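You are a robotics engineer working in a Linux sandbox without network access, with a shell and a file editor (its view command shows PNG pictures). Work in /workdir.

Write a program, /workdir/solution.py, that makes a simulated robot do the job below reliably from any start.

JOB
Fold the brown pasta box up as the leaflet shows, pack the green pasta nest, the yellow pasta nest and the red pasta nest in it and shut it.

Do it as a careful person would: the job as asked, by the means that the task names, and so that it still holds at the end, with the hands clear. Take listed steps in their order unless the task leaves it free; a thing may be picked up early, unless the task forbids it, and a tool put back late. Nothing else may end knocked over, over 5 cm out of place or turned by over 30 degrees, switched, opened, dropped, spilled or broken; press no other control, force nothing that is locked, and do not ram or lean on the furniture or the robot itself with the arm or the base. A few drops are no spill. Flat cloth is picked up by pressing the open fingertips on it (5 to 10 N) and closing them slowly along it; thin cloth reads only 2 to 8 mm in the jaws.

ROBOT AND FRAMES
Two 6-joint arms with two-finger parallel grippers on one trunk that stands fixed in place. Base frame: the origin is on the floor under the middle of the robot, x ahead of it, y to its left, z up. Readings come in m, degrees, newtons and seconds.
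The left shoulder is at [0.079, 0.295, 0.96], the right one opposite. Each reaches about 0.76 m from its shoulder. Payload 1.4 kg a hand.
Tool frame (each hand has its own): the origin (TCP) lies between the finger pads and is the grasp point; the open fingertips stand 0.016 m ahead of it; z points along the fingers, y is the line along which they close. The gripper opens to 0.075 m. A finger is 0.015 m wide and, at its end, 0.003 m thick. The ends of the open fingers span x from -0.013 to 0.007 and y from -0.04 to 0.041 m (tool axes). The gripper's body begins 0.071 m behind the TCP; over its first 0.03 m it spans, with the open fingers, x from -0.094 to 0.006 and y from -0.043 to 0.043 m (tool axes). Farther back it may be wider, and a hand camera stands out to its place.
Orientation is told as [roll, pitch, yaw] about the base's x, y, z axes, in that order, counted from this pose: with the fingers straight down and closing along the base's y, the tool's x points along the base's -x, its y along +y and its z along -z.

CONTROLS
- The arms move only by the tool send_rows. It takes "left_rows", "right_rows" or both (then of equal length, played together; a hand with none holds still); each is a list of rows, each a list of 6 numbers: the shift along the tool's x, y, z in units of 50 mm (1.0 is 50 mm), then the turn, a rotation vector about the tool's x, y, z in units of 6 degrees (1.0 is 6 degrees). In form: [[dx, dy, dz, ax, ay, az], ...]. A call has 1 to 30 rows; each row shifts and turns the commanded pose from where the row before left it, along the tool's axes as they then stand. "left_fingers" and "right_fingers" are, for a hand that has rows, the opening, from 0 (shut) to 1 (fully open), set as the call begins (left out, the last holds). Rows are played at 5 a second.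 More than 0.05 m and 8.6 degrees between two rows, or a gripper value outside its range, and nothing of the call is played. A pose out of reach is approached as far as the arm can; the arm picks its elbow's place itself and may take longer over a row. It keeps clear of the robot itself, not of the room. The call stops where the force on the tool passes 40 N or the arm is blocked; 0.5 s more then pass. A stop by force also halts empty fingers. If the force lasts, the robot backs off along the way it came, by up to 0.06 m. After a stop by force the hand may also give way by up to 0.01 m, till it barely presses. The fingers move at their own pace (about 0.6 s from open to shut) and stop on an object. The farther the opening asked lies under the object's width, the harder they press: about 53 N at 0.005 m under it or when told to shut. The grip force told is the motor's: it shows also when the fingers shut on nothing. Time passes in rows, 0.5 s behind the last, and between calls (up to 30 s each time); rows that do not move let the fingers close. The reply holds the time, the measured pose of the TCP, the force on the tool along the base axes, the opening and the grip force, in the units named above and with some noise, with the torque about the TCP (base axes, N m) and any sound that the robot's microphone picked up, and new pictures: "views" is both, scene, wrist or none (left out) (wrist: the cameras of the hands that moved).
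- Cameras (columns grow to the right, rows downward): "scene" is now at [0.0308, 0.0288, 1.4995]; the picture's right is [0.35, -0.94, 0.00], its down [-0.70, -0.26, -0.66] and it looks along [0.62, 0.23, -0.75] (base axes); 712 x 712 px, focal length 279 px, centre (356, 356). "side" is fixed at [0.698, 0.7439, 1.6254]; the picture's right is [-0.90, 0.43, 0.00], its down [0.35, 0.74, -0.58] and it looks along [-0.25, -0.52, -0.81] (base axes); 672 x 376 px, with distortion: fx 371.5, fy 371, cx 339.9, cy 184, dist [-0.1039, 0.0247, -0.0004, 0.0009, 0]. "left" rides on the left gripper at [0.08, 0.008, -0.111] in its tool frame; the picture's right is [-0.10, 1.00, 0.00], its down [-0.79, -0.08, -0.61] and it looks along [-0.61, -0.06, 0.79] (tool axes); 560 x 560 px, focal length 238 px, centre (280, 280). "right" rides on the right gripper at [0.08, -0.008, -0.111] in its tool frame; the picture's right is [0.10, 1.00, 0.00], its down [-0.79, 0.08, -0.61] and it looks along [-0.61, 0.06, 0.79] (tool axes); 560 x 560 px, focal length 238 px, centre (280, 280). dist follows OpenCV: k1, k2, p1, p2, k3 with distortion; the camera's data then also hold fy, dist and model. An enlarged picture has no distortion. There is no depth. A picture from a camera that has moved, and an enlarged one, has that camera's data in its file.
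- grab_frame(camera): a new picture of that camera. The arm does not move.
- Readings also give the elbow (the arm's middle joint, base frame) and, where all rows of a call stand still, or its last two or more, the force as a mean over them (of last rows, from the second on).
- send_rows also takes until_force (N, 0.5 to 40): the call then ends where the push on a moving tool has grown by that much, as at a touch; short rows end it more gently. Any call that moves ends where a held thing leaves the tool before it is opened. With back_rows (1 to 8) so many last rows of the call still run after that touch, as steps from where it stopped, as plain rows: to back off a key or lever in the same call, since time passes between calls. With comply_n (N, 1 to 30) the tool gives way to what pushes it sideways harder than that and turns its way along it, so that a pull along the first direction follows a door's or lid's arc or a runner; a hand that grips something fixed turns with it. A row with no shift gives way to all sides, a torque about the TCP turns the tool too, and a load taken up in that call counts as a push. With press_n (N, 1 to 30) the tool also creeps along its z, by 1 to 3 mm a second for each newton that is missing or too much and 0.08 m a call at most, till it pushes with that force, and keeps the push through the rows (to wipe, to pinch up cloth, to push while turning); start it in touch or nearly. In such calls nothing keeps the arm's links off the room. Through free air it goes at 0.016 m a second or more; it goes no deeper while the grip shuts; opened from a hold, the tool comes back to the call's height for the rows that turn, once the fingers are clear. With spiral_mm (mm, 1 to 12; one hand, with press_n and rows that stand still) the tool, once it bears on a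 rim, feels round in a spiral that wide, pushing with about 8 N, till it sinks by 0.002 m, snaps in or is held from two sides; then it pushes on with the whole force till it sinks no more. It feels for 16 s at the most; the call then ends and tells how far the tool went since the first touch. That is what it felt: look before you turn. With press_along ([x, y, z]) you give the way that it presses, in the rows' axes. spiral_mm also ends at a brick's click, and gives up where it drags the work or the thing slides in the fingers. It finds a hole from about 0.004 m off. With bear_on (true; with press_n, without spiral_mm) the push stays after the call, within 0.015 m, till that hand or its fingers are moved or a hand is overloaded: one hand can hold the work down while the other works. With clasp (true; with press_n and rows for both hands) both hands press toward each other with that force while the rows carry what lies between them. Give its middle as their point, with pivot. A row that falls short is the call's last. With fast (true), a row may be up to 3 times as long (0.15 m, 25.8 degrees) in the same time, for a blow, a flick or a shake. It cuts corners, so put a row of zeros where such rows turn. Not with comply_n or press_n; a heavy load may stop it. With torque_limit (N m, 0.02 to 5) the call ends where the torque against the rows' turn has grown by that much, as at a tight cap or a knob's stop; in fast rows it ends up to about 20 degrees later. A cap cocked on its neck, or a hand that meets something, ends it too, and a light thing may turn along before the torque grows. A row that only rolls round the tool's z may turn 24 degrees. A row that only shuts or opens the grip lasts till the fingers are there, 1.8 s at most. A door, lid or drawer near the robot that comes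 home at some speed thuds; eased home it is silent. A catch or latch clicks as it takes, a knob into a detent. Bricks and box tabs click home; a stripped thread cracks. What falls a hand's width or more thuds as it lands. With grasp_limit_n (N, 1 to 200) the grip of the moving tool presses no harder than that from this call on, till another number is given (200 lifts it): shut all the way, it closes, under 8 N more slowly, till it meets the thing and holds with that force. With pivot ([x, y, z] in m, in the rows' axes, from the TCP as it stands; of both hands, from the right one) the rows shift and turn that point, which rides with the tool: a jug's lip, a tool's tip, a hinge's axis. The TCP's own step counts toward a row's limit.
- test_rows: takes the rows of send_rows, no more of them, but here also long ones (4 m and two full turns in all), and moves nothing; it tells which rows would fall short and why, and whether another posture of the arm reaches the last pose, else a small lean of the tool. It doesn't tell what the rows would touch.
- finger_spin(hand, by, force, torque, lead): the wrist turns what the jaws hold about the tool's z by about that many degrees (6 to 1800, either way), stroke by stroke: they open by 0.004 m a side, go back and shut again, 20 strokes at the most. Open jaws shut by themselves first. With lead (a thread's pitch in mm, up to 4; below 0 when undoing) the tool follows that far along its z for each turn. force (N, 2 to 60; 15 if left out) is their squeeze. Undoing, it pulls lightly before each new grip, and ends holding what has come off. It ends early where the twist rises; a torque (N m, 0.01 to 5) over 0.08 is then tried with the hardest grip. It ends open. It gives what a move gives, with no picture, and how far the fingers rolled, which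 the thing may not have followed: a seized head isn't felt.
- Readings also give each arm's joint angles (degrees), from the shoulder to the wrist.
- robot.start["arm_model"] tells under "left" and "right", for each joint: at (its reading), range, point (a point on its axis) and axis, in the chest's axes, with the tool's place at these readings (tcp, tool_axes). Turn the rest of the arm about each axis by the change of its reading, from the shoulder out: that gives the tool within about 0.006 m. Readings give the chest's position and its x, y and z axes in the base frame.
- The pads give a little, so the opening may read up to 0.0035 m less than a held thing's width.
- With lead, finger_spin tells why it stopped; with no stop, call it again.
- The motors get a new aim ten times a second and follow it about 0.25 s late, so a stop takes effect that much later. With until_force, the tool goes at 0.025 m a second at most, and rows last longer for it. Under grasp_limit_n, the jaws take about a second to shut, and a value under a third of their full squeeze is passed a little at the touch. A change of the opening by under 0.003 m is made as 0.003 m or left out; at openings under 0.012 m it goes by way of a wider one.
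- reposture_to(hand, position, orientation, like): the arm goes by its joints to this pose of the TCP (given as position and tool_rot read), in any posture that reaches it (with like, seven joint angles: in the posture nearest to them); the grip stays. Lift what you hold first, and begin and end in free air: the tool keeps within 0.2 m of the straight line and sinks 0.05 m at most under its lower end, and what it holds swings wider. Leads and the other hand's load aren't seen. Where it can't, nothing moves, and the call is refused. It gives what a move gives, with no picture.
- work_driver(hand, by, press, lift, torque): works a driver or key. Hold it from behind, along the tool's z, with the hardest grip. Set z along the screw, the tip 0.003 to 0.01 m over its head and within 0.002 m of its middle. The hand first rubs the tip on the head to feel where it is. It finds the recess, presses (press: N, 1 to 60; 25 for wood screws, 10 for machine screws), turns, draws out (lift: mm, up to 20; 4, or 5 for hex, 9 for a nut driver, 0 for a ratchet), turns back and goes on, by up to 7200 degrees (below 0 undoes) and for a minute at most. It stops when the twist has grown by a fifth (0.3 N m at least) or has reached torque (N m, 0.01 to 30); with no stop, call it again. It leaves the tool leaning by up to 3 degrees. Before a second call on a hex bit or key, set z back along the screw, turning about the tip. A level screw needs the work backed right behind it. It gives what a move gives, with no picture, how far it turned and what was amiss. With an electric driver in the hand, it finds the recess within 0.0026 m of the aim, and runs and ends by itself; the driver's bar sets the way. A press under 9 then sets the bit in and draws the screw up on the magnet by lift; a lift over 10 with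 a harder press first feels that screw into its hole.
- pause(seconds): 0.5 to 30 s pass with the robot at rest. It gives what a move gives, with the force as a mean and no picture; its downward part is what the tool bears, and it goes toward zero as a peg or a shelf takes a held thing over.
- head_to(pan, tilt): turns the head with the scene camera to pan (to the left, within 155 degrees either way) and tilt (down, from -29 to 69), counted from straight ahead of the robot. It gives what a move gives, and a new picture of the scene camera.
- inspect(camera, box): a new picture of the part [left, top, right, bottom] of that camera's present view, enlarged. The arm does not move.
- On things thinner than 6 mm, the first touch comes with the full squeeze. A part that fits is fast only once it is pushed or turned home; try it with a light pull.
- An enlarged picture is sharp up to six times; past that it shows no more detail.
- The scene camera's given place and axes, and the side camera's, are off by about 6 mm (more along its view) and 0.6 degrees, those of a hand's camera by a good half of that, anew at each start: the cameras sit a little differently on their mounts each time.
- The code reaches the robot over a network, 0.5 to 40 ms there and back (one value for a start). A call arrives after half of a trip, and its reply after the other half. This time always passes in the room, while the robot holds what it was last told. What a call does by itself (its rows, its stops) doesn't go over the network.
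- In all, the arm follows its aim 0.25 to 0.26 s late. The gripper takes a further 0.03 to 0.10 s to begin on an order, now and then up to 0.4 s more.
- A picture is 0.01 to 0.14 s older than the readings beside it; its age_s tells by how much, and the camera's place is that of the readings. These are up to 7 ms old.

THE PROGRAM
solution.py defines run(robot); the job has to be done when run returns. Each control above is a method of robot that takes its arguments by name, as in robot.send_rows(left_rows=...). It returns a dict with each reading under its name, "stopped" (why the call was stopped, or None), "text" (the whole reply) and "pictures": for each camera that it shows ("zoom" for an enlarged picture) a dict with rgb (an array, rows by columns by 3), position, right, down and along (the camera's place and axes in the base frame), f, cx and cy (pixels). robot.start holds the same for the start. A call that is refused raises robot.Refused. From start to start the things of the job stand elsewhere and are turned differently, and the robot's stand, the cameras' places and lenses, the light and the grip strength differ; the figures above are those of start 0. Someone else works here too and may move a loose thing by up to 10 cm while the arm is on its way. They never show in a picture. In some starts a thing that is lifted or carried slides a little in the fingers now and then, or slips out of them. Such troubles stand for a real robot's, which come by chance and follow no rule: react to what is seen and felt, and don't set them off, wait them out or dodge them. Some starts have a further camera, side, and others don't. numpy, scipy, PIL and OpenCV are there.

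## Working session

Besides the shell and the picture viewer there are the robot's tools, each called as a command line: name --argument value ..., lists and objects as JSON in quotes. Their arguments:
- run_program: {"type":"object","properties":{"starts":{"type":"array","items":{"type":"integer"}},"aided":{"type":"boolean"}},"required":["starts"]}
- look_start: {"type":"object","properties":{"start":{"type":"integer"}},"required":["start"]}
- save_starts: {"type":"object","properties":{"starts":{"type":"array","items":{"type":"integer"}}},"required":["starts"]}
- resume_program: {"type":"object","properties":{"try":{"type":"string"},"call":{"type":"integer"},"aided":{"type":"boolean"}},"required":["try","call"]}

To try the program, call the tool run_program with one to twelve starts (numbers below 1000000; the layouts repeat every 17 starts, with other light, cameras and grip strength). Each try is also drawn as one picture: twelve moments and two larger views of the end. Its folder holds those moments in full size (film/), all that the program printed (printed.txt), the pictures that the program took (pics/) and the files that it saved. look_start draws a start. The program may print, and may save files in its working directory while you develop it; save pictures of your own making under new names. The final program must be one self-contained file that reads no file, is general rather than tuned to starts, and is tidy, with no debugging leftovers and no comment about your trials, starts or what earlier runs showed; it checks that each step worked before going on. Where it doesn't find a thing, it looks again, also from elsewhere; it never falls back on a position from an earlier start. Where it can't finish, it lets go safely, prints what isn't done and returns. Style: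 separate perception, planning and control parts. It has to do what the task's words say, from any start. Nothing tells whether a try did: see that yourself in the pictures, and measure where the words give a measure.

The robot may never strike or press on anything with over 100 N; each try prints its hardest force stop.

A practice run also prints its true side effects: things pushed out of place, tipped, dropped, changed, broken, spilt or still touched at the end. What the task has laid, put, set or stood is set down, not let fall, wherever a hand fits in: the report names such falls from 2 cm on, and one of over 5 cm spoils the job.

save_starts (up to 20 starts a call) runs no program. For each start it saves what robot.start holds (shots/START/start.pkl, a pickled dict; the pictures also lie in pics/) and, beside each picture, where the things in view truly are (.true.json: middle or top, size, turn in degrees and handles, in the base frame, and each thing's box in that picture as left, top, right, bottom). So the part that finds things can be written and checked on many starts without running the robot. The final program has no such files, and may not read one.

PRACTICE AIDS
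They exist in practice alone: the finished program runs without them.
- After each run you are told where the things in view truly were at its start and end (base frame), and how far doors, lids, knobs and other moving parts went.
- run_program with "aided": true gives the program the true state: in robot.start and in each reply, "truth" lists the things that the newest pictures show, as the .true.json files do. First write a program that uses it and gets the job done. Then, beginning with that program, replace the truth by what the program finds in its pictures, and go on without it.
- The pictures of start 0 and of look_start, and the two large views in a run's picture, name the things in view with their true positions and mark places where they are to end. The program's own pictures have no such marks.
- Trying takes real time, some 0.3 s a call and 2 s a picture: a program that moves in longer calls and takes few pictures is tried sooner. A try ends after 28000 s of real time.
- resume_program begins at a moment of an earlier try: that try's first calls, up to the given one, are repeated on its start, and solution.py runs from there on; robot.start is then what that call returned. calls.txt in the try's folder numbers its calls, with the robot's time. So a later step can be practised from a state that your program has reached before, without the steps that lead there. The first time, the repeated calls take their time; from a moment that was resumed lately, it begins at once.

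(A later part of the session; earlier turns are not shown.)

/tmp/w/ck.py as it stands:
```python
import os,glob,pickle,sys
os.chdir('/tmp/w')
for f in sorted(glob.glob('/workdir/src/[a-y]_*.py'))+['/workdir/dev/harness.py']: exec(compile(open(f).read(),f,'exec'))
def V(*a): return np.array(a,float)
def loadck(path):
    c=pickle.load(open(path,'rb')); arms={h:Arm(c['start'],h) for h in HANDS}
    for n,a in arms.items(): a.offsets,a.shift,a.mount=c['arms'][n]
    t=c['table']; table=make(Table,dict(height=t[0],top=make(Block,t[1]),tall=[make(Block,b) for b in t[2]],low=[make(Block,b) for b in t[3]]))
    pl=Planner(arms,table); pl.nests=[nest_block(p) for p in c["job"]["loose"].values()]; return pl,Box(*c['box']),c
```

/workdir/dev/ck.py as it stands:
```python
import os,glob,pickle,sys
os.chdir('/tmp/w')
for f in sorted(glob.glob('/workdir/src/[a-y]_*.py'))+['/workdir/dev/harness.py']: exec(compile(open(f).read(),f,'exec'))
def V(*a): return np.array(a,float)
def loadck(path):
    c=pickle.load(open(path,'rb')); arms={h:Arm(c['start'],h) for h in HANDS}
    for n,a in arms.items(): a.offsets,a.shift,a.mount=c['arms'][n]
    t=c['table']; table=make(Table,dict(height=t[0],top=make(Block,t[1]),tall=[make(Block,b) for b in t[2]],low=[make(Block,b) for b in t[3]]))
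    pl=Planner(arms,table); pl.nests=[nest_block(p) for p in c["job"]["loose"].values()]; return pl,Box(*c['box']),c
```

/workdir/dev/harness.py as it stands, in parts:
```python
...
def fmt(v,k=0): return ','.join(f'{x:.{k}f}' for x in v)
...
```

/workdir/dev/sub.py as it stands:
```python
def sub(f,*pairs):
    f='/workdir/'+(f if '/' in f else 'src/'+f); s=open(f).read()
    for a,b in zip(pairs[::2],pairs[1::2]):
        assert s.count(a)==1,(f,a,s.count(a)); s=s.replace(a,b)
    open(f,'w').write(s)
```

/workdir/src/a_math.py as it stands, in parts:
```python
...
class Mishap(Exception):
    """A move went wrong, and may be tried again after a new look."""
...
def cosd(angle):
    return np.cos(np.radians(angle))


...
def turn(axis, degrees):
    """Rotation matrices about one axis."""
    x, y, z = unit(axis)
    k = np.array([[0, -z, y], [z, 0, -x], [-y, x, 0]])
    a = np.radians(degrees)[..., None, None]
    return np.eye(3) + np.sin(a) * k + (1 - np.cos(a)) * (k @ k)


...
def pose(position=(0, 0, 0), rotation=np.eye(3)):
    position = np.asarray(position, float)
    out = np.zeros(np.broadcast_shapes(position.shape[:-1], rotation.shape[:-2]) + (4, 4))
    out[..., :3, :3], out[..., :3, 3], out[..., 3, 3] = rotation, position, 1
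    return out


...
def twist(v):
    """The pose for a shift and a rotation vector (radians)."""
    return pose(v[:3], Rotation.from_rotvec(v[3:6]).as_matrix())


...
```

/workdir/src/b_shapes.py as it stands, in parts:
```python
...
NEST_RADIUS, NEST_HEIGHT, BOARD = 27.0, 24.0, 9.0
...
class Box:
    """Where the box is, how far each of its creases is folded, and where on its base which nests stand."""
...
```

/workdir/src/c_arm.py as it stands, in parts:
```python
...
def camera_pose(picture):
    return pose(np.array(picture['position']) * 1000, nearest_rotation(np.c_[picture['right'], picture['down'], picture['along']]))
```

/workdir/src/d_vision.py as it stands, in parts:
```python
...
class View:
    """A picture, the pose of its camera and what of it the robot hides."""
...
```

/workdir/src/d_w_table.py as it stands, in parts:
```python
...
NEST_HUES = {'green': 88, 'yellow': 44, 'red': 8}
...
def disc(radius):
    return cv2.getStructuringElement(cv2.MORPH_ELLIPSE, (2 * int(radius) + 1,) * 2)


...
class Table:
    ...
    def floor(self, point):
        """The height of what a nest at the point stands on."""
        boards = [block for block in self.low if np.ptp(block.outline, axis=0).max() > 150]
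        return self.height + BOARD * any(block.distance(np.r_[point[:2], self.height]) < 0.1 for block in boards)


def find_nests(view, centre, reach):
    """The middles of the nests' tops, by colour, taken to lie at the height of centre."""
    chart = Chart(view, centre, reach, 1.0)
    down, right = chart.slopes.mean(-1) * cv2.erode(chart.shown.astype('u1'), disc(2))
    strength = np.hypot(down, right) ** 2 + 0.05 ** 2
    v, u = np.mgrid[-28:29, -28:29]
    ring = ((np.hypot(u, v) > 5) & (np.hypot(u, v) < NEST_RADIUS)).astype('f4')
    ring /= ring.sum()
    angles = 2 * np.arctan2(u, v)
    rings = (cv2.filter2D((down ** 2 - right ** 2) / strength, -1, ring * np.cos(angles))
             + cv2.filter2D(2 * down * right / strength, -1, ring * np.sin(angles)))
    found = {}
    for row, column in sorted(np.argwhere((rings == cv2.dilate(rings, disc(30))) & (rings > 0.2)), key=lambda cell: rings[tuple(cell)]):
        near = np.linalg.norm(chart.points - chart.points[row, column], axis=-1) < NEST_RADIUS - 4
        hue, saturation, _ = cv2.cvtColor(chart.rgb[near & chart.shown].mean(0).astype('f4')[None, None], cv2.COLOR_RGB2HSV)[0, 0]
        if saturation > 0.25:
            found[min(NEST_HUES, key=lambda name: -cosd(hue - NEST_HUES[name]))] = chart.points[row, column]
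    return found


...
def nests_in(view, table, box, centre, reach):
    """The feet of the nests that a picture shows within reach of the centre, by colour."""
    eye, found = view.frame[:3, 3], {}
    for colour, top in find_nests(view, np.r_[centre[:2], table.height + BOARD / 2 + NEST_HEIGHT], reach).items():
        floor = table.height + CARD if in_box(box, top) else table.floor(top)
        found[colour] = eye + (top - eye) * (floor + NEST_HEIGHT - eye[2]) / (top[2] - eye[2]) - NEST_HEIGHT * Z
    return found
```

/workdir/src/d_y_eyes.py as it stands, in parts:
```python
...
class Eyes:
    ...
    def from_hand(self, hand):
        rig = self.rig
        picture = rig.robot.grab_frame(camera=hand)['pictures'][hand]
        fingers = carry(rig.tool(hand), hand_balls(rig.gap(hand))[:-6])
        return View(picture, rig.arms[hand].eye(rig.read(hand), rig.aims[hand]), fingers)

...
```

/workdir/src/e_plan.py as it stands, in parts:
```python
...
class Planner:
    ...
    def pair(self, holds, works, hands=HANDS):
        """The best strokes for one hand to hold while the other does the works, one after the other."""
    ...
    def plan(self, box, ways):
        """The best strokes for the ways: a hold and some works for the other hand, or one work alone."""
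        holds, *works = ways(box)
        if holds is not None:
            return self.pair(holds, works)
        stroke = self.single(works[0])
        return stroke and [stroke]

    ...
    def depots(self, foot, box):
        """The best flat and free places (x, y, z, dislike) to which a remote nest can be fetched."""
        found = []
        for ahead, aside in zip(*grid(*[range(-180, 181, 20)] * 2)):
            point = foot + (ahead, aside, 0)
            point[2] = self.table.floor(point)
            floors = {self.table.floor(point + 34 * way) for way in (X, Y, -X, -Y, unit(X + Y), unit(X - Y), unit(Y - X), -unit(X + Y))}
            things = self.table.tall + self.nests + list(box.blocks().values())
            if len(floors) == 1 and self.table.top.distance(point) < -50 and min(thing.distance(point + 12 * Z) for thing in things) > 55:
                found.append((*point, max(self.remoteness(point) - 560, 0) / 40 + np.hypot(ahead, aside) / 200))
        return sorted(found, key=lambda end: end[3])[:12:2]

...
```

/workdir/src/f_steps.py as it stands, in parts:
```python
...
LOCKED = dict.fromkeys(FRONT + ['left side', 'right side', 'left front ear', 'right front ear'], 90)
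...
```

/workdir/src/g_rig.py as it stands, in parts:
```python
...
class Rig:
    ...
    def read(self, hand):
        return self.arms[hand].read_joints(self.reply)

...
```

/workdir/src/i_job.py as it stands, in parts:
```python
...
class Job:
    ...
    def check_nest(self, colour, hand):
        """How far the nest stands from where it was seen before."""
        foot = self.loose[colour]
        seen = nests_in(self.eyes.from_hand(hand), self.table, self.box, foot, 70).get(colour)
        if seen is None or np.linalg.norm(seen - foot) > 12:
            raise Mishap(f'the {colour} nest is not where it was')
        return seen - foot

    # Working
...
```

```bash
cd /workdir; nproc; free -g | head -2; cat > /tmp/t23.py <<'E'
import sys; sys.path.insert(0,'/workdir/dev'); from ck import *
pl,box,_=loadck('/workdir/runs/063_start9/ck/40.pkl'); pl.table.tall=[]; pl.table.low=[]; pl.nests=[]
P=functools.partial
A={'left side':75,'right side':75,'left front ear':77,'right front ear':77,'left back ear':91,'right back ear':91}
B=A|LOCKED
C=B|{'left wing':92,'right wing':92}
S={'top':(A,top_ways),'hoist':(A|{'wall top':47},front_ways),'roll':(A|{'wall top':47,'front wall':42},roll_ways),'flapn':(B,P(flap_ways,top=112)),'back':(B|{'flap':27},P(back_ways,manner='push')),
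 'lay':(B|{'flap':27,'back wall':38,'lid':6},lay_ways),'lw':(B|{'flap':27},P(wing_ways,name='left wing',top=157)),'flap':(C|{'flap':27},P(flap_ways,top=112)),'raise':(C|{'flap':50},P(back_ways,manner='set')),'shut':(C|{'flap':50,'back wall':43,'lid':7},shutting_ways)}
for n in sys.argv[1:]:
    ang,w=S[n]; t=time.time(); print(n)
    for yw in range(-90,91,30):
        rows=[]
        for x in range(300,661,60):
            r=''
            for y in range(240,-121,-60):
                m=Box(pose((x,y,750),turn(Z,yw)),ang)
                if n=='shut':
                    a,b,c=w(m); p=pl.pair(a,[b,c])
                else: p=pl.plan(m,w)
                r+=str(min(9,int(sum(k.cost for k in p)))) if p else '.'
            rows.append(r)
        print(f'{yw:4d}',' '.join(rows),flush=True)
    print(round(time.time()-t),'s')
E
(python /tmp/t23.py top hoist roll flapn back > /tmp/s1.txt 2>&1 &) ; (python /tmp/t23.py lw shut lay flap raise > /tmp/s2.txt 2>&1 &); awk '/== 12/{p=1} /== 14/{p=0} p' runs/063_start9/log.txt | cut -c1-220 | head -70
```

```text
2
               total        used        free      shared  buff/cache   available
Mem:               3           0           3           0           0           3
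== 12 raising the lid t=992
  PLAN hold:r0.6 z(43,22,-87)x(-9,3,-3) set:l0.0 z(-0,-50,-87)x(-10,-0,0)
    check 0.27/0.30
     . 401 r -1,-27,1 F-1,0,-16 R21 || 
     set
     . 403 l -4,291,53 F1,1,4 R3 | r -1,-27,1 F-1,-0,-16 R20 || 
     . 405 l -5,-9,192 F0,1,0 R9 | r -0,-27,1 F-0,0,-16 R21 || B=91 D=21 P=60
     . 407 l -3,222,160 F1,4,5 R3 | r -0,-27,0 F-0,-0,-16 R21 || D=7 P=50
     . 408 r -0,-26,11 F-2,-1,1 R8 || 
  LOOK #410 t=1030 q=0.29 @498,34,33 err -0.7,1.0,-0.1 [I=3 B=-46] cpu 1: L=89 R=89 lf=90 rf=90 lb=92 rb=96 F=90 T=81 I=98 B=91 D=7 P=50 lw=94 rw=92
== 13 packing the green nest t=1030
  PLAN carry:r2.0 z(42,-36,-83)x(-6,5,-6)
     carry
  MISHAP the green nest is not where it was
  withdraw
     . 413 r -70,-394,110 F-2,2,3 R8 g75 || 
  LOST
  LOOK #419 t=1043 q=0.30 @498,34,33 err -0.7,1.0,-0.1 [] cpu 4: L=89 R=89 lf=90 rf=90 lb=92 rb=96 F=90 T=81 I=98 B=91 D=7 P=50 lw=94 rw=92
  NESTS #420 yellow 595,-269,756 err -1,-1,0; red 531,-206,756 err 0,-0,0; green 633,-327,756 err 1,-1,0;
  PLAN lug:r0.6 z(45,0,-89)x(-9,0,-5) 458,34 33
     lug
    check 0.04/0.30
  MISHAP the box is not where it was
  withdraw
     . 423 r 6,-74,34 F-0,0,0 R1 g56 || B=43
     . 424 r -7,-77,80 F-2,0,4 R4 g56 || 
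  LOST
  LOOK #430 t=1063 q=0.30 @498,34,33 err -0.7,1.0,-0.1 [B=48] cpu 5: L=89 R=89 lf=90 rf=90 lb=92 rb=96 F=90 T=81 I=98 B=43 D=7 P=50 lw=94 rw=92
  PLAN carry:r0.6 z(37,-42,-83)x(-5,6,-6)
     carry
    nest off [ 1.4 -7.7 -9. ]
     . 433 r -84,-386,13 F0,0,1 R2 g75 || 
     . 434 r -84,-386,12 F-1,1,2 R3 g52 || 
     . 435 r 44,-19,75 F-3,-0,2 R12 g52 || 
     . 436 r 42,-19,12 F-1,0,0 R7 g52 || 
     . 437 r 40,-19,10 F-1,0,1 R1 g64 || 
     . 438 r 44,-20,54 F-4,1,5 R6 g64 || 
  LOOK #440 t=1097 q=0.24 @499,35,33 err 0.2,0.7,-0.1 [I=3] cpu 1: L=89 R=89 lf=90 rf=90 lb=92 rb=96 F=90 T=81 I=98 B=43 D=7 P=50 lw=94 rw=92
  NESTS #442 yellow 595,-269,756 err -1,-1,0; red 530,-206,756 err -1,-0,0; green 33,-12 err -1,1,-0;
```

```bash
cd /workdir; ls runs/063_start9/pics | tail -42 | grep png | tr '\n' ' '; cat dev/grid.py; cat dev/looks.py
```

```text
514_zoom.png 516_right.png 519_zoom.png 520_zoom.png 521_zoom.png 523_right.png 526_zoom.png 527_zoom.png 528_zoom.png 530_right.png 534_zoom.png 535_zoom.png 536_zoom.png 538_right.png 541_zoom.png 542_zoom.png 543_zoom.png 545_right.png 548_zoom.png 549_zoom.png 550_zoom.png import sys,glob
from PIL import Image, ImageDraw
# usage: grid.py out cols size files...
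out,cols,size=sys.argv[1],int(sys.argv[2]),int(sys.argv[3]); fs=sys.argv[4:]
rows=(len(fs)+cols-1)//cols
ims=[Image.open(f).convert('RGB') for f in fs]
h=max(int(size*im.height/im.width) for im in ims)
g=Image.new('RGB',(cols*size,rows*h))
for i,(f,im) in enumerate(zip(fs,ims)):
    im=im.resize((size,int(size*im.height/im.width)),Image.LANCZOS); ImageDraw.Draw(im).text((4,4),f.split('/')[-1][:-4],fill=(255,0,0))
    g.paste(im,((i%cols)*size,(i//cols)*h))
g.save(out)
"""offline tracker data: cases(glob) -> list of dict(run,call,view(),expected,worked,truth)"""
exec(open('/workdir/dev/ck.py').read())
def cases(*patterns,kind='box'):
    out=[]
    for d in sorted(x for p in patterns for x in glob.glob('/workdir/runs/'+p)):
        if not os.path.exists(d+'/looks.pkl'): continue
        calls=[int(l.split()[0]) for l in open(d+'/calls.txt') if l.split()[-1]=='inspect']; pics=sorted(glob.glob(d+'/pics/*zoom.png'),key=lambda p:int(os.path.basename(p).split('_')[0])); m=dict(zip(calls[::-1],pics[::-1]))
        for r in pickle.load(open(d+'/looks.pkl','rb')):
            if r[0]==kind and r[1] in m:
                def view(r=r,p=m[r[1]]):
                    v=View.__new__(View); v.rgb=cv2.imread(p)[...,::-1].copy(); v.frame,v.f,v.centre=r[2:5]; v.open=np.unpackbits(r[5])[:v.rgb[...,0].size].reshape(v.rgb.shape[:2]); return v
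                out.append(dict(run=os.path.basename(d),call=r[1],view=view,expected=Box(*r[6]),worked=r[7],truth=Box(*r[8])))
    return out
def draw(view,box,size=None):
    im=view.rgb.copy(); im[view.open==0]//=2; _,m,h=OUTLINE.seen(view,box); s=view.support(m-h,m+h,1)
    for p,c in zip(view.project(m),s): cv2.circle(im,p.round().astype(int).tolist(),1,(0,0,255) if c>0 else (255,0,0),-1)
    return im if size is None else cv2.resize(im,(size,size),interpolation=cv2.INTER_AREA)
def sheet(ims,cols,path='/tmp/g.png'):
    ims=ims+[ims[0]*0]*(-len(ims)%cols); cv2.imwrite(path,np.vstack([np.hstack(ims[i:i+cols]) for i in range(0,len(ims),cols)])[...,::-1])
def errs(found,tb,lim=4): return {n:found.angles[n]-tb.angles[n] for n in SHORT if abs(found.angles[n]-tb.angles[n])>lim}
if __name__=='__main__' and len(sys.argv)>1:
    cs=cases(*sys.argv[1:]); bad=0
    for c in cs:
        v=c['view'](); f=follow(v,c['expected'],c['worked']); e=inverse(c['truth'].frame)@f.frame
        if errs(f,c['truth'],5) or np.linalg.norm(e[:2,3])>3: bad+=1; print(c['run'],c['call'],f'q={agreement(v,f)[0]:.2f} err',fmt(e[:2,3]),f'[{show(errs(f,c["truth"]))}] like {likeness(v,f):.0f} vs {likeness(v,c["truth"].at(f.frame)):.0f}',flush=True)
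    print(bad,'of',len(cs))
```

```bash
cd /workdir; ls runs/063_start9/pics | grep -E 'right.png|left.png' | sort -n | tail -12 | tr '\n' ' '; cd runs/063_start9/pics; python /workdir/dev/grid.py /tmp/g.png 3 420 $(ls | grep -E '_right.png' | sort -n | tail -9 | head -6)
```

```text
039_right.png 041_right.png 043_right.png 463_right.png 484_right.png 497_right.png 509_right.png 516_right.png 523_right.png 530_right.png 538_right.png 545_right.png 
```

View /tmp/g.png

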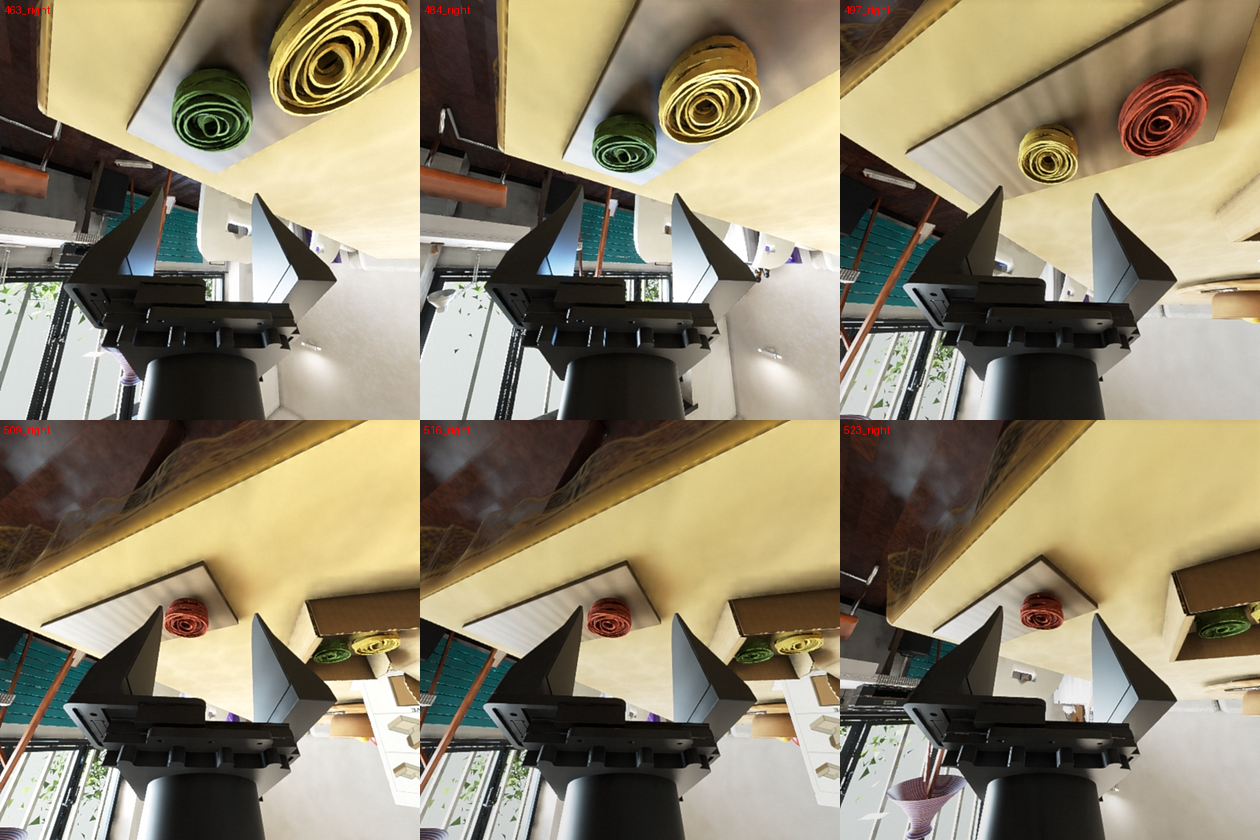

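```bash
cd /workdir; awk '/== 14/{p=1} p' runs/063_start9/log.txt | cut -c1-200 | head -14; cat > /tmp/t24.py <<'E'
import sys; sys.path.insert(0,'/workdir/dev'); from ck import *
for r in pickle.load(open('/workdir/runs/063_start9/looks.pkl','rb')):
    if r[0]=='nest': print(r[1],r[6],r[7],{k:v for k,v in r[8].items()})
E
python /tmp/t24.py | head -5; cd runs/063_start9/pics; ls | sort -n | awk -F_ '$1>490 && $1<509' | grep png | tr '\n' ' '; python /workdir/dev/grid.py /tmp/g.png 3 430 $(ls | sort -n | awk -F_ '$1>503 && $1<509' | grep zoom.png)
```

```text
== 14 packing the yellow nest t=1097
  PLAN carry:r0.3 z(33,-10,-94)x(-9,3,-3)
     carry
    nest off [-6.1 -5.4  0. ]
     . 445 r -91,-311,21 F-0,1,-0 R1 g75 || 
     . 446 r -90,-311,19 F-0,0,1 R2 g50 || 
     . 447 r -2,36,74 F-4,-0,2 R12 g51 || 
     . 448 r -1,35,13 F-0,0,-1 R8 g51 || 
     . 449 r -2,35,13 F-0,0,-1 R5 g63 || 
     . 450 r 2,34,56 F-1,-0,3 R5 g63 || 
  LOOK #452 t=1126 q=0.25 @499,35,33 err 0.0,0.7,-0.1 [I=3] cpu 1: L=89 R=89 lf=90 rf=90 lb=92 rb=96 F=90 T=81 I=98 B=43 D=7 P=50 lw=94 rw=92
  NESTS #454 yellow 461,-204,756 err -21,-272,6; red 531,-206,756 err 0,-0,0; green 33,-12 err -1,1,-0;
  PLAN carry:r0.3 z(33,-10,-94)x(-9,3,-3)
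     carry
412 green [ 662.9 -331.7  755.6] {'green': array([ 632.1, -325.5,  755.6]), 'yellow': array([ 596.3, -268.4,  755.6]), 'red': array([ 530.5, -206.1,  755.6])}
432 green [ 633.1 -326.7  755.6] {'green': array([ 632.1, -325.5,  755.6]), 'yellow': array([ 596.3, -268.4,  755.6]), 'red': array([ 530.5, -206.1,  755.6])}
444 yellow [ 595.4 -269.1  755.6] {'green': array([534.5,  41.9, 749.6]), 'yellow': array([ 596.3, -268.4,  755.6]), 'red': array([ 530.5, -206.1,  755.6])}
456 yellow [ 461.2 -204.5  755.6] {'green': array([534.5,  41.9, 749.6]), 'yellow': array([482.6,  67.1, 749.6]), 'red': array([ 530.5, -206.1,  755.6])}
463 yellow [ 461.2 -205.5  755.6] {'green': array([534.5,  41.9, 749.6]), 'yellow': array([482.6,  67.1, 749.6]), 'red': array([ 530.5, -206.1,  755.6])}
492_zoom.png 493_zoom.png 494_zoom.png 497_right.png 505_zoom.png 506_zoom.png 507_zoom.png 
```

View /tmp/g.png

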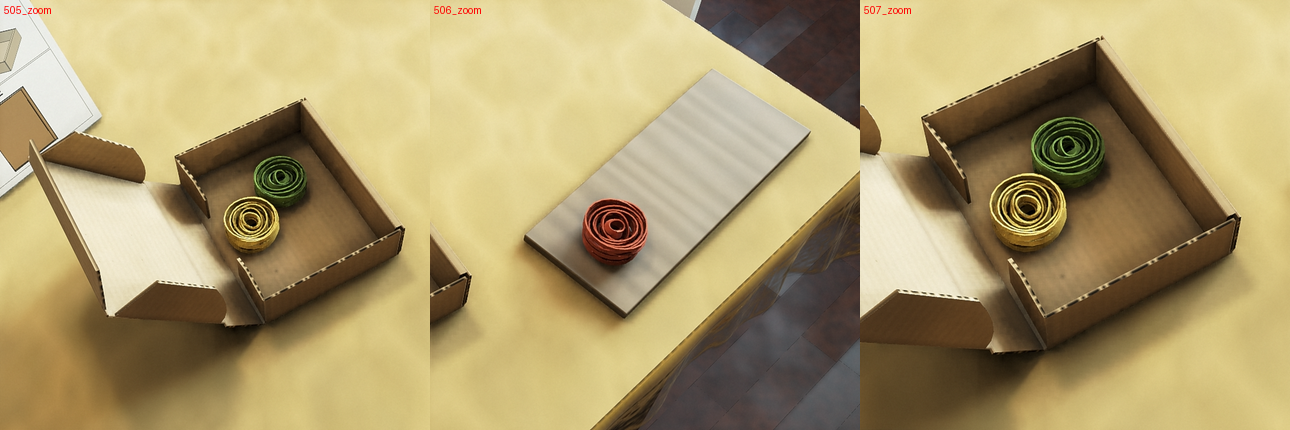

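```bash
sleep 240; cat /tmp/s1.txt /tmp/s2.txt
```

```text
Traceback (most recent call last):
  File "/tmp/t23.py", line 2, in <module>
    pl,box,_=loadck('/workdir/runs/063_start9/ck/40.pkl'); pl.table.tall=[]; pl.table.low=[]; pl.nests=[]
             ~~~~~~^^^^^^^^^^^^^^^^^^^^^^^^^^^^^^^^^^^^^^
  File "/workdir/dev/ck.py", line 6, in loadck
    c=pickle.load(open(path,'rb')); arms={h:Arm(c['start'],h) for h in HANDS}
                  ~~~~^^^^^^^^^^^
FileNotFoundError: [Errno 2] No such file or directory: '/workdir/runs/063_start9/ck/40.pkl'
Traceback (most recent call last):
  File "/tmp/t23.py", line 2, in <module>
    pl,box,_=loadck('/workdir/runs/063_start9/ck/40.pkl'); pl.table.tall=[]; pl.table.low=[]; pl.nests=[]
             ~~~~~~^^^^^^^^^^^^^^^^^^^^^^^^^^^^^^^^^^^^^^
  File "/workdir/dev/ck.py", line 6, in loadck
    c=pickle.load(open(path,'rb')); arms={h:Arm(c['start'],h) for h in HANDS}
                  ~~~~^^^^^^^^^^^
FileNotFoundError: [Errno 2] No such file or directory: '/workdir/runs/063_start9/ck/40.pkl'
```

```bash
cd /workdir; sed -i 's#063_start9/ck/40#063_start9/ck/198#' /tmp/t23.py; (python /tmp/t23.py top hoist roll flapn back lay > /tmp/s1.txt 2>&1 &) ; (python /tmp/t23.py lw shut  flap raise > /tmp/s2.txt 2>&1 &); sleep 20; cat /tmp/s1.txt /tmp/s2.txt; ls runs/063_start9/ck | sort -n | tail -22 | tr '\n' ' '; cat src/d_x_calib.py src/c_arm.py
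```

```text
lw
 -90 0000... ....... ....... ....... ....... ....... .......
 -60 .000000 ..0000. ....... ....... ....... ....... .......
 -30 ..10000 ...1000 ...4100 .....12 ....... ....... .......
388.pkl 398.pkl 410.pkl 419.pkl 420.pkl 430.pkl 440.pkl 442.pkl 452.pkl 454.pkl 459.pkl 461.pkl 466.pkl 468.pkl 473.pkl 475.pkl 480.pkl 482.pkl 487.pkl 489.pkl 494.pkl 496.pkl 

# ======================================================================================
# Perception: how the arms and cameras truly stand
# ======================================================================================

def level(frame, height=None):
    """The frame set flat on the table."""
    position = frame[:3, 3] if height is None else (*frame[:2, 3], height)
    return pose(position, pointing(Z, frame[:3, 0]))


class Sighting:
    """The flat blank as one camera saw it. A hand's camera comes with the joints' readings and aims."""

    def __init__(self, view, arm=None, readings=None, aims=None):
        self.view, self.arm, self.readings, self.aims = view, arm, readings, aims
        self.relative = self.whitener = self.quality = None

    def fit(self, boxes, loose, widths):
        """Fits the blank from each first guess and keeps the best."""
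        fits = [refine(self.view, box, loose, some) for box in boxes for some in widths]
        box, information = max(fits, key=lambda fit: likeness(self.view, fit[0]))
        self.relative, self.quality = inverse(self.view.frame) @ box.frame, agreement(self.view, box)[0]
        back = inverse(self.relative)
        lever = np.block([[back[:3, :3], np.cross(np.eye(3), back[:3, 3]) @ back[:3, :3]], [np.zeros((3, 3)), back[:3, :3]]])
        wobble = lever * np.r_[[0.6] * 3, [0.0035] * 3] * (self.arm is not None)
        self.whitener = np.linalg.inv(np.linalg.cholesky(np.linalg.inv(information / 4 + 1e-6 * np.eye(6)) + wobble @ wobble.T))
        return box


def calibrate(arms, head, sightings, guess):
    """Sets the arms' errors so that all sightings agree. Gives the blank's frame and the error of the head's camera."""
    of_arm = np.r_[[0.04] * 6, [4.0] * 3, [2.5] * 3, [0.005] * 3]
    spread = np.r_[15, 15, 10, 0.035, 5, 5, 8, [0.009] * 3, of_arm, of_arm]
    groups = {arm: [sighting for sighting in sightings if sighting.arm is arm] for arm in arms.values()}
    ordered = [head] + [sighting for group in groups.values() for sighting in group]
    relatives, whiteners = np.array([each.relative for each in ordered]), np.array([each.whitener for each in ordered])

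    def apply(x):
        x = x * spread
        cameras = [head.view.frame @ twist(x[4:10])]
        for (arm, group), errors in zip(groups.items(), x[10:].reshape(2, -1)):
            arm.offsets, arm.shift, arm.mount = errors[:6], errors[6:9], errors[9:]
            cameras.extend(arm.eye(np.array([each.readings for each in group]), np.array([each.aims for each in group])))
        return pose(x[:3]) @ guess @ twist(x[3] * np.eye(6)[5]), x[4:10], np.array(cameras)

    def misfit(x):
        frame, _, cameras = apply(x)
        return np.r_[rotate(whiteners, untwist(inverse(frame) @ cameras @ relatives)).ravel(), x]

    x = np.zeros(len(spread))
    for loss in ('soft_l1', 'cauchy'):
        x = least_squares(misfit, x, loss=loss, f_scale=1.5, ftol=1e-4).x
    frame, head_error, cameras = apply(x)
    expected = {each: Box(each.view.frame @ inverse(camera) @ frame) for each, camera in zip(ordered, cameras)}
    return frame, head_error, expected


def survey(arms, head, sightings, box):
    """Finds the blank in each picture and calibrates, then does both again from the better guesses."""
    for sighting in sightings:
        sighting.fit(search_place(sighting.view, box, 40, 9, 5, 2) + [box], (15, 15, 12, 4, 4, 4), [(16, 12, 9, 6, 4, 2.5, 1.5, 1.2)])
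    for sighting, expected in calibrate(arms, head, sightings, box.frame)[2].items():
        guesses = [expected, Box(sighting.view.frame @ sighting.relative)]
        sighting.fit(guesses, (4, 4, 4, 1, 1, 1), [(5, 3.5, 2.5, 1.5, 1.2), (2.5, 1.5, 1.2)])
    frame, head_error, _ = calibrate(arms, head, sightings, box.frame)
    return Box(frame), head_error


# ======================================================================================
# Model of an arm
# ======================================================================================

class Chain:
    """The six joints of an arm, as the robot describes them."""

    USED = [0, 1, 3, 4, 5, 6]

    def __init__(self, start, hand):
        model = start['arm_model'][hand]
        chest = np.array(start['chest position']) * 1000
        self.home = np.radians(model['at'])[self.USED]
        self.low, self.high = np.radians(model['range'])[self.USED].T
        self.points = np.array(model['point'])[self.USED] * 1000 + chest
        self.axes = unit(np.array(model['axis'])[self.USED])
        self.tool = pose(np.array(model['tcp']) * 1000 + chest, nearest_rotation(np.array(model['tool_axes']).T))
        self.wrist = self.points[5] + self.axes[5] * dot(self.points[4] - self.points[5], self.axes[5])

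    def links(self, q):
        """How each link has moved from its home pose: (..., 6, 4, 4)."""
        moved, out = np.eye(4), []
        for i in range(6):
            moved = moved @ swing(self.points[i], self.axes[i], np.degrees(q[..., i] - self.home[i]))
            out.append(moved)
        return np.stack(out, -3)

    def forward(self, q):
        return self.links(q)[..., 5, :, :] @ self.tool

    def joints(self, q):
        """A point on each joint's axis, and that axis."""
        links = self.links(q)
        return rotate(links[..., :3, :3], self.points) + links[..., :3, 3], rotate(links[..., :3, :3], self.axes)

    def balls(self, q):
        """Balls that fill the upper arm, the forearm and the wrist."""
        p, links = self.points, self.links(q)
        outward = unit(p[4] - self.wrist)
        parts = {1: _balls(p[1] + 90 * unit(p[2] - p[1]), p[2], 4, 55), 2: _balls(p[2] + 45 * Z, p[3], 7, 44),
                 3: np.vstack([_balls(p[3], p[3] + 30 * outward, 2, 42), _balls(self.wrist, self.wrist + 64 * outward, 3, 41)])}
        return np.concatenate([carry(links[..., link, :, :], balls) for link, balls in parts.items()], -2)

    def torques(self, q, point, force):
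        """The joint torques (N m) that make the tool push with a force at a point."""
        points, axes = self.joints(q)
        return dot(axes, np.cross(point[..., None, :] - points, np.asarray(force)[..., None, :])) / 1000

    def solve(self, tool):
        """Joint angles for tool poses. Beyond reach the elbow comes out past straight."""
        p, a = self.points, self.axes
        moved = tool @ inverse(self.tool)
        normal = a[1]
        wrist = place(moved, self.wrist) - p[0]
        outward = np.cross(normal, Z)
        d0 = angle_about(a[0], outward * np.sign(outward @ (self.wrist - p[0])), wrist)
        back = turn(a[0], -np.degrees(d0))
        wrist, rest = rotate(back, wrist) + p[0], back @ moved[..., :3, :3]
        aim = rotate(rest, a[5])
        d4 = (np.arcsin(np.clip(aim @ normal, -1, 1)) - np.arcsin(a[5] @ normal)) * np.sign(np.cross(a[4], a[5]) @ normal)
        tilt = turn(a[4], np.degrees(d4))
        pitch = angle_about(normal, rotate(tilt, a[5]), aim)
        lean = turn(normal, np.degrees(pitch))
        d5 = angle_about(a[5], a[4], rotate(np.swapaxes(lean @ tilt, -1, -2) @ rest, a[4]))
        span = wrist - rotate(lean, self.wrist - p[3]) - p[1]
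        upper, fore = p[2] - p[1], p[3] - p[2]
        cosine = (dot(span, span) - upper @ upper - fore @ fore) / (2 * np.sqrt((upper @ upper) * (fore @ fore)))
        bend = np.arccos(np.clip(cosine, -1, 1)) - np.clip(3 * (cosine - 1), 0, 1)
        bent = angle_about(normal, upper, fore)
        d2 = np.sign(bent) * bend - bent
        d1 = angle_about(normal, upper + rotate(turn(normal, np.degrees(d2)), fore), span)
        q = self.home + np.stack([d0, d1, d2, pitch - d1 - d2, d4, d5], -1)
        middle = (self.low + self.high) / 2
        return (q - middle + np.pi) % (2 * np.pi) - np.pi + middle

    def margin(self, q):
        """Degrees left to the nearest joint's end, or to a stretched elbow."""
        low = np.maximum(self.low, np.radians([-180, -180, 20, -180, -180, -180]))
        return np.degrees(np.minimum(q - low, self.high - q).min(-1))


class Arm:
    """An arm with what is known of how its true pose differs from its readings."""

    STIFFNESS = np.array([310, 300, 300, 20, 18, 12.0])
    REST = np.radians([-50, -30, 108, 74, 90, 0])
    FRICTION = np.array([1.0, 1.5, 1.5, 0.12, 0.1, 0.1])
    GIVE = np.array([1.5, 1.1, 1.0, 7.5, 5.4, 10.0]) / 1000

    def __init__(self, start, hand):
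        self.hand = hand
        self.chain = Chain(start, hand)
        self.offsets, self.shift, self.mount = np.zeros(6), np.zeros(3), np.zeros(6)
        self.camera = inverse(self.read_pose(start)) @ camera_pose(start['pictures'][hand])
        self.camera[:3, 3] = 80, 7.5 if hand == 'left' else -7.5, -111

    def read_pose(self, reply):
        rotation = Rotation.from_euler('xyz', reply[self.hand + '_tool_rot'], degrees=True).as_matrix()
        return pose(np.array(reply[self.hand + '_position']) * 1000, rotation * [-1, 1, -1])

    def read_joints(self, reply):
        return self.chain.solve(self.read_pose(reply))

    def sag(self, q):
        """How far the hand's weight bends the joints beyond what the motors read."""
        return self.GIVE * self.chain.torques(q, place(self.chain.forward(q), (-40, 0, -110)), (0, 0, -9.0))

    def true_joints(self, q, aim=None):
        """The joints' true angles at readings q, with the motors aiming at aim."""
        torque = 0 if aim is None else self.STIFFNESS * (aim - q)
        return q + self.offsets + self.sag(q) - self.GIVE * torque

    def tool(self, q):
        return pose(self.shift) @ self.chain.forward(q)

    def solve(self, tool):
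        return self.chain.solve(pose(-self.shift) @ tool)

    def eye(self, readings, aim):
        """The true pose of the hand's camera."""
        return self.tool(self.true_joints(readings, aim)) @ self.camera @ twist(self.mount)

    def outline(self, q, gap):
        """Balls round the arm and its hand."""
        return self.told_outline(q, gap) + [*self.shift, 0]

    def told_outline(self, aims, gap):
        """Balls round the arm where the robot takes it to be, as it keeps the arms clear of each other."""
        return np.concatenate([self.chain.balls(aims), carry(self.chain.forward(aims), rough_hand(gap))], -2)

    def aim(self, q, force=(0, 0, 0), spot=(0, 0, 0)):
        """What to tell the motors, so that the joints truly stand at q while the tool's spot pushes with the force."""
        tool = self.chain.forward(q)
        torque = self.chain.torques(q, tool[..., :3, 3] + rotate(tool[..., :3, :3], spot), force)
        return q - self.offsets - self.sag(q) + torque * (1 / self.STIFFNESS + self.GIVE)

    def push(self, q, aim, spot):
        """The force with which the tool's spot pushes, as the motors' lag shows it."""
        levers = self.chain.torques(q, place(self.chain.forward(q), spot), np.eye(3)).T
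        return np.linalg.lstsq(levers / self.FRICTION[:, None], self.STIFFNESS * (aim - q) / self.FRICTION, rcond=None)[0]


def camera_pose(picture):
    return pose(np.array(picture['position']) * 1000, nearest_rotation(np.c_[picture['right'], picture['down'], picture['along']]))
```

```bash
cd /workdir; cat > /tmp/e1.py <<'E'
exec(open('/workdir/dev/sub.py').read())
sub('d_w_table.py','''    """The middles of the nests' tops, by colour, taken to lie at the height of centre."""''','''    """How clearly each nest shows its rings, its colour and the middle of its top, taken to lie at the height of centre."""''',
'''    found = {}
    for row, column in sorted(np.argwhere((rings == cv2.dilate(rings, disc(30))) & (rings > 0.2)), key=lambda cell: rings[tuple(cell)]):
''','''    found = []
    for row, column in np.argwhere((rings == cv2.dilate(rings, disc(30))) & (rings > 0.2)):
''',
'''            found[min(NEST_HUES, key=lambda name: -cosd(hue - NEST_HUES[name]))] = chart.points[row, column]
''','''            found.append((rings[row, column], min(NEST_HUES, key=lambda name: -cosd(hue - NEST_HUES[name])), chart.points[row, column]))
''')
E
cat dev/sub.py; python /tmp/e1.py; cat > /tmp/t25.py <<'E'
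import sys,json; sys.path.insert(0,'/workdir/dev'); from ck import *
def pic(p):
    d=json.load(open(p[:-4]+'.json')); d['rgb']=cv2.imread(p)[...,::-1].copy(); return d
pl,box,c=loadck('/workdir/runs/063_start9/ck/454.pkl')
for n in (492,493,494,505,506,507):
    d=pic(f'/workdir/runs/063_start9/pics/{n}_zoom.png'); v=View(d,camera_pose(d)@twist(c['eyes'][0]),np.zeros((0,4)))
    print(n,[(round(float(s),2),k,fmt(p)) for s,k,p in find_nests(v,V(520,-100,pl.table.height+28),330)])
for r,n in zip([r for r in pickle.load(open('/workdir/runs/063_start9/looks.pkl','rb')) if r[0]=='nest'],(463,484,497,509,516,523)):
    d=pic(f'/workdir/runs/063_start9/pics/{n}_right.png'); v=View(d,r[2],np.zeros((0,4)))
    print(n,'eye',fmt(r[2][:3,3]))
    for h in (24,20,16):
        print('  ',h,[(round(float(s),2),k,fmt((p-r[8][k])[:2])) for s,k,p in find_nests(v,r[7]+h*Z,120)])
E
python /tmp/t25.py
```

```text
def sub(f,*pairs):
    f='/workdir/'+(f if '/' in f else 'src/'+f); s=open(f).read()
    for a,b in zip(pairs[::2],pairs[1::2]):
        assert s.count(a)==1,(f,a,s.count(a)); s=s.replace(a,b)
    open(f,'w').write(s)
492 [(0.68, 'green', '532,42,775')]
493 [(0.21, 'yellow', '464,-206,775'), (0.66, 'red', '534,-208,775'), (0.66, 'yellow', '600,-271,775')]
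494 [(0.68, 'green', '532,42,775')]
505 [(0.66, 'yellow', '480,67,775'), (0.69, 'green', '532,42,775')]
506 [(0.21, 'yellow', '464,-206,775'), (0.66, 'red', '534,-208,775')]
507 [(0.67, 'yellow', '480,67,775'), (0.69, 'green', '532,43,775')]
463 eye 531,-325,865
   24 [(0.56, 'yellow', '-7,-10'), (0.65, 'green', '-9,-6')]
   20 [(0.6, 'yellow', '-3,-8'), (0.66, 'green', '-4,-7')]
   16 [(0.62, 'yellow', '-0,-5'), (0.66, 'green', '-0,-7')]
484 eye 505,-299,862
   24 [(0.6, 'yellow', '-9,-9'), (0.6, 'green', '-11,-5')]
   20 [(0.63, 'yellow', '-4,-7'), (0.61, 'green', '-5,-7')]
   16 [(0.64, 'yellow', '-0,-6'), (0.59, 'green', '1,-8')]
497 eye 485,-310,895
   24 [(0.56, 'red', '-3,-10'), (0.59, 'yellow', '-7,-7')]
   20 [(0.55, 'red', '-2,-7'), (0.61, 'yellow', '-3,-5')]
   16 [(0.56, 'red', '-1,-5'), (0.62, 'yellow', '0,-4')]
509 eye 350,-247,891
   24 [(0.47, 'red', '-8,-6')]
   20 [(0.47, 'red', '-2,-6')]
   16 [(0.2, 'yellow', '-23,-288'), (0.45, 'red', '4,-5')]
516 eye 353,-249,891
   24 [(0.48, 'red', '-6,-6')]
   20 [(0.47, 'red', '-0,-4')]
   16 [(0.2, 'yellow', '-22,-289'), (0.45, 'red', '6,-4')]
523 eye 336,-216,880
   24 [(0.46, 'red', '-4,-5')]
   20 [(0.21, 'yellow', '-30,-283'), (0.44, 'red', '3,-6')]
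   16 [(0.22, 'yellow', '-25,-283'), (0.25, 'red', '-33,-4'), (0.43, 'red', '8,-6')]
```

```bash
cd /workdir; cat > /tmp/e1.py <<'E'
exec(open('/workdir/dev/sub.py').read())
sub('d_w_table.py','''    """How clearly each nest shows its rings, its colour and the middle of its top, taken to lie at the height of centre."""''','''    """The middles of the nests' tops, by colour, taken to lie at the height of centre."""''',
'''    found = []
    for row, column in np.argwhere((rings == cv2.dilate(rings, disc(30))) & (rings > 0.2)):
''','''    found = {}
    for row, column in sorted(np.argwhere((rings == cv2.dilate(rings, disc(30))) & (rings > 0.32)), key=lambda cell: rings[tuple(cell)]):
''',
'''            found.append((rings[row, column], min(NEST_HUES, key=lambda name: -cosd(hue - NEST_HUES[name])), chart.points[row, column]))
''','''            found[min(NEST_HUES, key=lambda name: -cosd(hue - NEST_HUES[name]))] = chart.points[row, column]
''',"self.height]) < 0.1 for block","self.height]) < 10 for block")
sub('i_job.py','''        """How far the nest stands from where it was seen before."""
        foot = self.loose[colour]
        seen = nests_in(self.eyes.from_hand(hand), self.table, self.box, foot, 70).get(colour)
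        if seen is None or np.linalg.norm(seen - foot) > 12:
            raise Mishap(f'the {colour} nest is not where it was')
        return seen - foot
''','''        """How far the nest stands from where it was seen before. From aside, its rings show below its top."""
        rings = self.loose[colour] + 0.7 * NEST_HEIGHT * Z
        seen = find_nests(self.eyes.from_hand(hand), rings, 70).get(colour)
        if seen is None or np.linalg.norm(seen - rings) > 15 + 5 * self.hands.planner.failures:
            raise Mishap(f'the {colour} nest is not where it was')
        return seen - rings
''')
E
python /tmp/e1.py; sleep 200; cat /tmp/s1.txt /tmp/s2.txt
```

```text
top
 -90 ....... ....... ..3.... ....... ....... ....... .......
 -60 ....... ..21111 .111212 .2..111 .....1. ....4.. .......
lw
 -90 0000... ....... ....... ....... ....... ....... .......
 -60 .000000 ..0000. ....... ....... ....... ....... .......
 -30 ..10000 ...1000 ...4100 .....12 ....... ....... .......
   0 ....... ....222 ...4122 .....2. ....... ....... .......
  30 ....... ....... ......3 ....210 ....100 .....10 .......
  60 ....... ....... ....... ..21111 ..10000 ...0000 ....000
  90 ....... ....... ....... 2000000 .000000 ..00000 ...0000
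178 s
shut
 -90 ....... ....... ....... ....... ....... ....... .......
 -60 ....... ....... ....... ....... ....... ....... .......
 -30 .210000 .100000 ..00000 ....000 ....... ....... .......
   0 .000000 0000000 0000000 1000000 .100000 ..21101 ....2..
  30 ....... 0...... 0000000 .100000 ..11000 ....111 .......
  60 ....... ....... ....... .....32 ....... ....... .......
  90 ....... ....... ....... ....... ....... ....... .......
54 s
flap
 -90 ....... ....... ....... ....... ....... ....... .......
 -60 .100000 ..11111 ....... ....... ....... ....... .......
 -30 ..00000 ..10000 ...0000 ....110 .....21 ....... .......
   0 .100000 ..00000 ..10000 ...0000 ....000 .....10 ......1
  30 ....... .110000 .100000 ..00000 ..00000 ...0000 ....000
```

```bash
cd /workdir; head -30 src/a_math.py; grep -n "^def " src/a_math.py; cat dev/dry.py
```

```text
"""Folds a pasta box from its flat blank, packs three pasta nests in it and shuts it.

Lengths are in mm, angles in degrees (joint angles in radians) and forces in N.
"""
import contextlib
import copy
import functools
import itertools

import cv2
import numpy as np
from scipy.ndimage import maximum_filter
from scipy.optimize import least_squares
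from scipy.spatial.distance import cdist
from scipy.spatial.transform import Rotation

HANDS = ('left', 'right')
X, Y, Z = np.eye(3)


class Trouble(Exception):
    """A step of the job can't be done."""


class Mishap(Exception):
    """A move went wrong, and may be tried again after a new look."""


# ======================================================================================
# Geometry
33:def sind(angle):
37:def cosd(angle):
41:def unit(v):
46:def dot(a, b):
50:def turn(axis, degrees):
58:def rotate(rotation, v):
62:def pose(position=(0, 0, 0), rotation=np.eye(3)):
69:def inverse(frame):
74:def place(frame, points):
82:def swing(point, axis, degrees):
88:def twist(v):
93:def untwist(frame):
97:def between(a, b, share):
102:def resample(wanted, given, rows):
106:def nearest_rotation(matrix):
111:def angle_about(axis, a, b):
116:def pointing(z, x):
123:def held_at(point, rotation, spot):
"""Kinematic dry run: dry.py N... (layouts)"""
import os,sys,glob,pickle; os.makedirs(d:=f'/tmp/dry{sys.argv[1]}',exist_ok=True); os.chdir(d)
for f in sorted(glob.glob('/workdir/src/[a-y]_*.py'))+['/workdir/dev/harness.py']+os.environ.get('X','').split(): exec(compile(open(f).read(),f,'exec'))
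L=pickle.load(open('/workdir/dev/layouts.pkl','rb'))
class Fake:
    Refused=KeyError
    def __init__(s,S): s.start=S; s.r=dict(S,stopped=None,text=''); s.a={h:Arm(S,h) for h in HANDS}; s.T={h:s.a[h].read_pose(S) for h in HANDS}
    def out(s,dt):
        s.r=dict(s.r,t=s.r['t']+dt)
        for h,T in s.T.items(): s.r[h+'_position']=T[:3,3]/1000; s.r[h+'_tool_rot']=Rotation.from_matrix(T[:3,:3]*[-1,1,-1]).as_euler('xyz',degrees=True)
        return s.r
    def send_rows(s,**k):
        for h in HANDS:
            for r in k.get(h+'_rows',[]):
                assert np.linalg.norm(r[:3])<=1 and np.linalg.norm(r[3:])*6<8.6,r
                s.T[h]=s.T[h]@twist(np.array(r)*np.r_[[50]*3,[np.radians(6)]*3]); n=len(k[h+'_rows'])
            if h+'_fingers' in k: s.r[h+'_finger_gap']=max(k[h+'_fingers']*0.075,0.054*(k['grasp_limit_n']==6))
        return s.out(0.5+0.2*n)
    def pause(s,seconds): return s.out(seconds)
def prepare(j):
    h=j.hands; h.go({k:Arm.REST for k in HANDS},FAST); h.box,j.table,n=L[N]; h.planner=Planner(h.arms,j.table); j.loose={c:p-24*Z for c,p in n.items()}; j.mind_nests()
    for hand in HANDS:
        for q in h.planner.lookouts(hand,j.box,8,h.outline(other(hand))): h.travel(hand,q,FULL_GAP)
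        h.park()
Job.prepare=prepare; Job.check_box=lambda j:None; Job.check_nest=lambda j,*a:np.zeros(3); Job.look_for_nests=lambda j:j.mind_nests()
Eyes.find_box=lambda e,box,*a:(box,0.4); checkpoint=lambda j:None
@wrap(Hands,'perform')
def _(s,old,plan,check):
    keep=Arm.STIFFNESS,Arm.GIVE; Arm.STIFFNESS=keep[0]*1e3; Arm.GIVE=keep[1]*0
    try: old()
    finally: Arm.STIFFNESS,Arm.GIVE=keep
    if plan[0].manner=='click': s.clicks=2
    if plan[0].manner=='carry':
        j=Dev.job; c=min(j.loose,key=lambda c:np.linalg.norm(j.loose[c]-plan[0].points[0])); p=plan[0].points[-1].copy(); p[2]=j.table.floor(p); j.loose[c]=p
        if in_box(s.box,p): del j.loose[c]; s.box=s.box.holding(s.box.nests|{c:place(inverse(s.box.frame),p)[:2]})
for N in map(int,sys.argv[1:]):
    _log=open(f'/tmp/dry{N}.txt','w'); Dev.step=Dev.calls=0; t=time.time(); develop(Fake(pickle.load(open(f'/workdir/shots/{N}/start.pkl','rb'))),**eval('dict(%s)'%os.environ.get('A','')))
    ls=open(f'/tmp/dry{N}.txt').read().split('\n'); step=''
    print(N,f'calls {Dev.calls} real {time.time()-t:.0f}',end=': ')
    for i,l in enumerate(ls):
        if l.startswith('=='): step=l.split(' t=')[0][3:]
        if 'MISHAP' in l or 'TROUBLE' in l or 'DONE' in l or 'withdraw' in l: print(f'[{step}]',l.strip(),end='; ')
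        if 'CRASH' in l: print('\n'.join([x for x in ls[i:] if x.strip(' ^~')][-3:]))
    print(flush=True)
```

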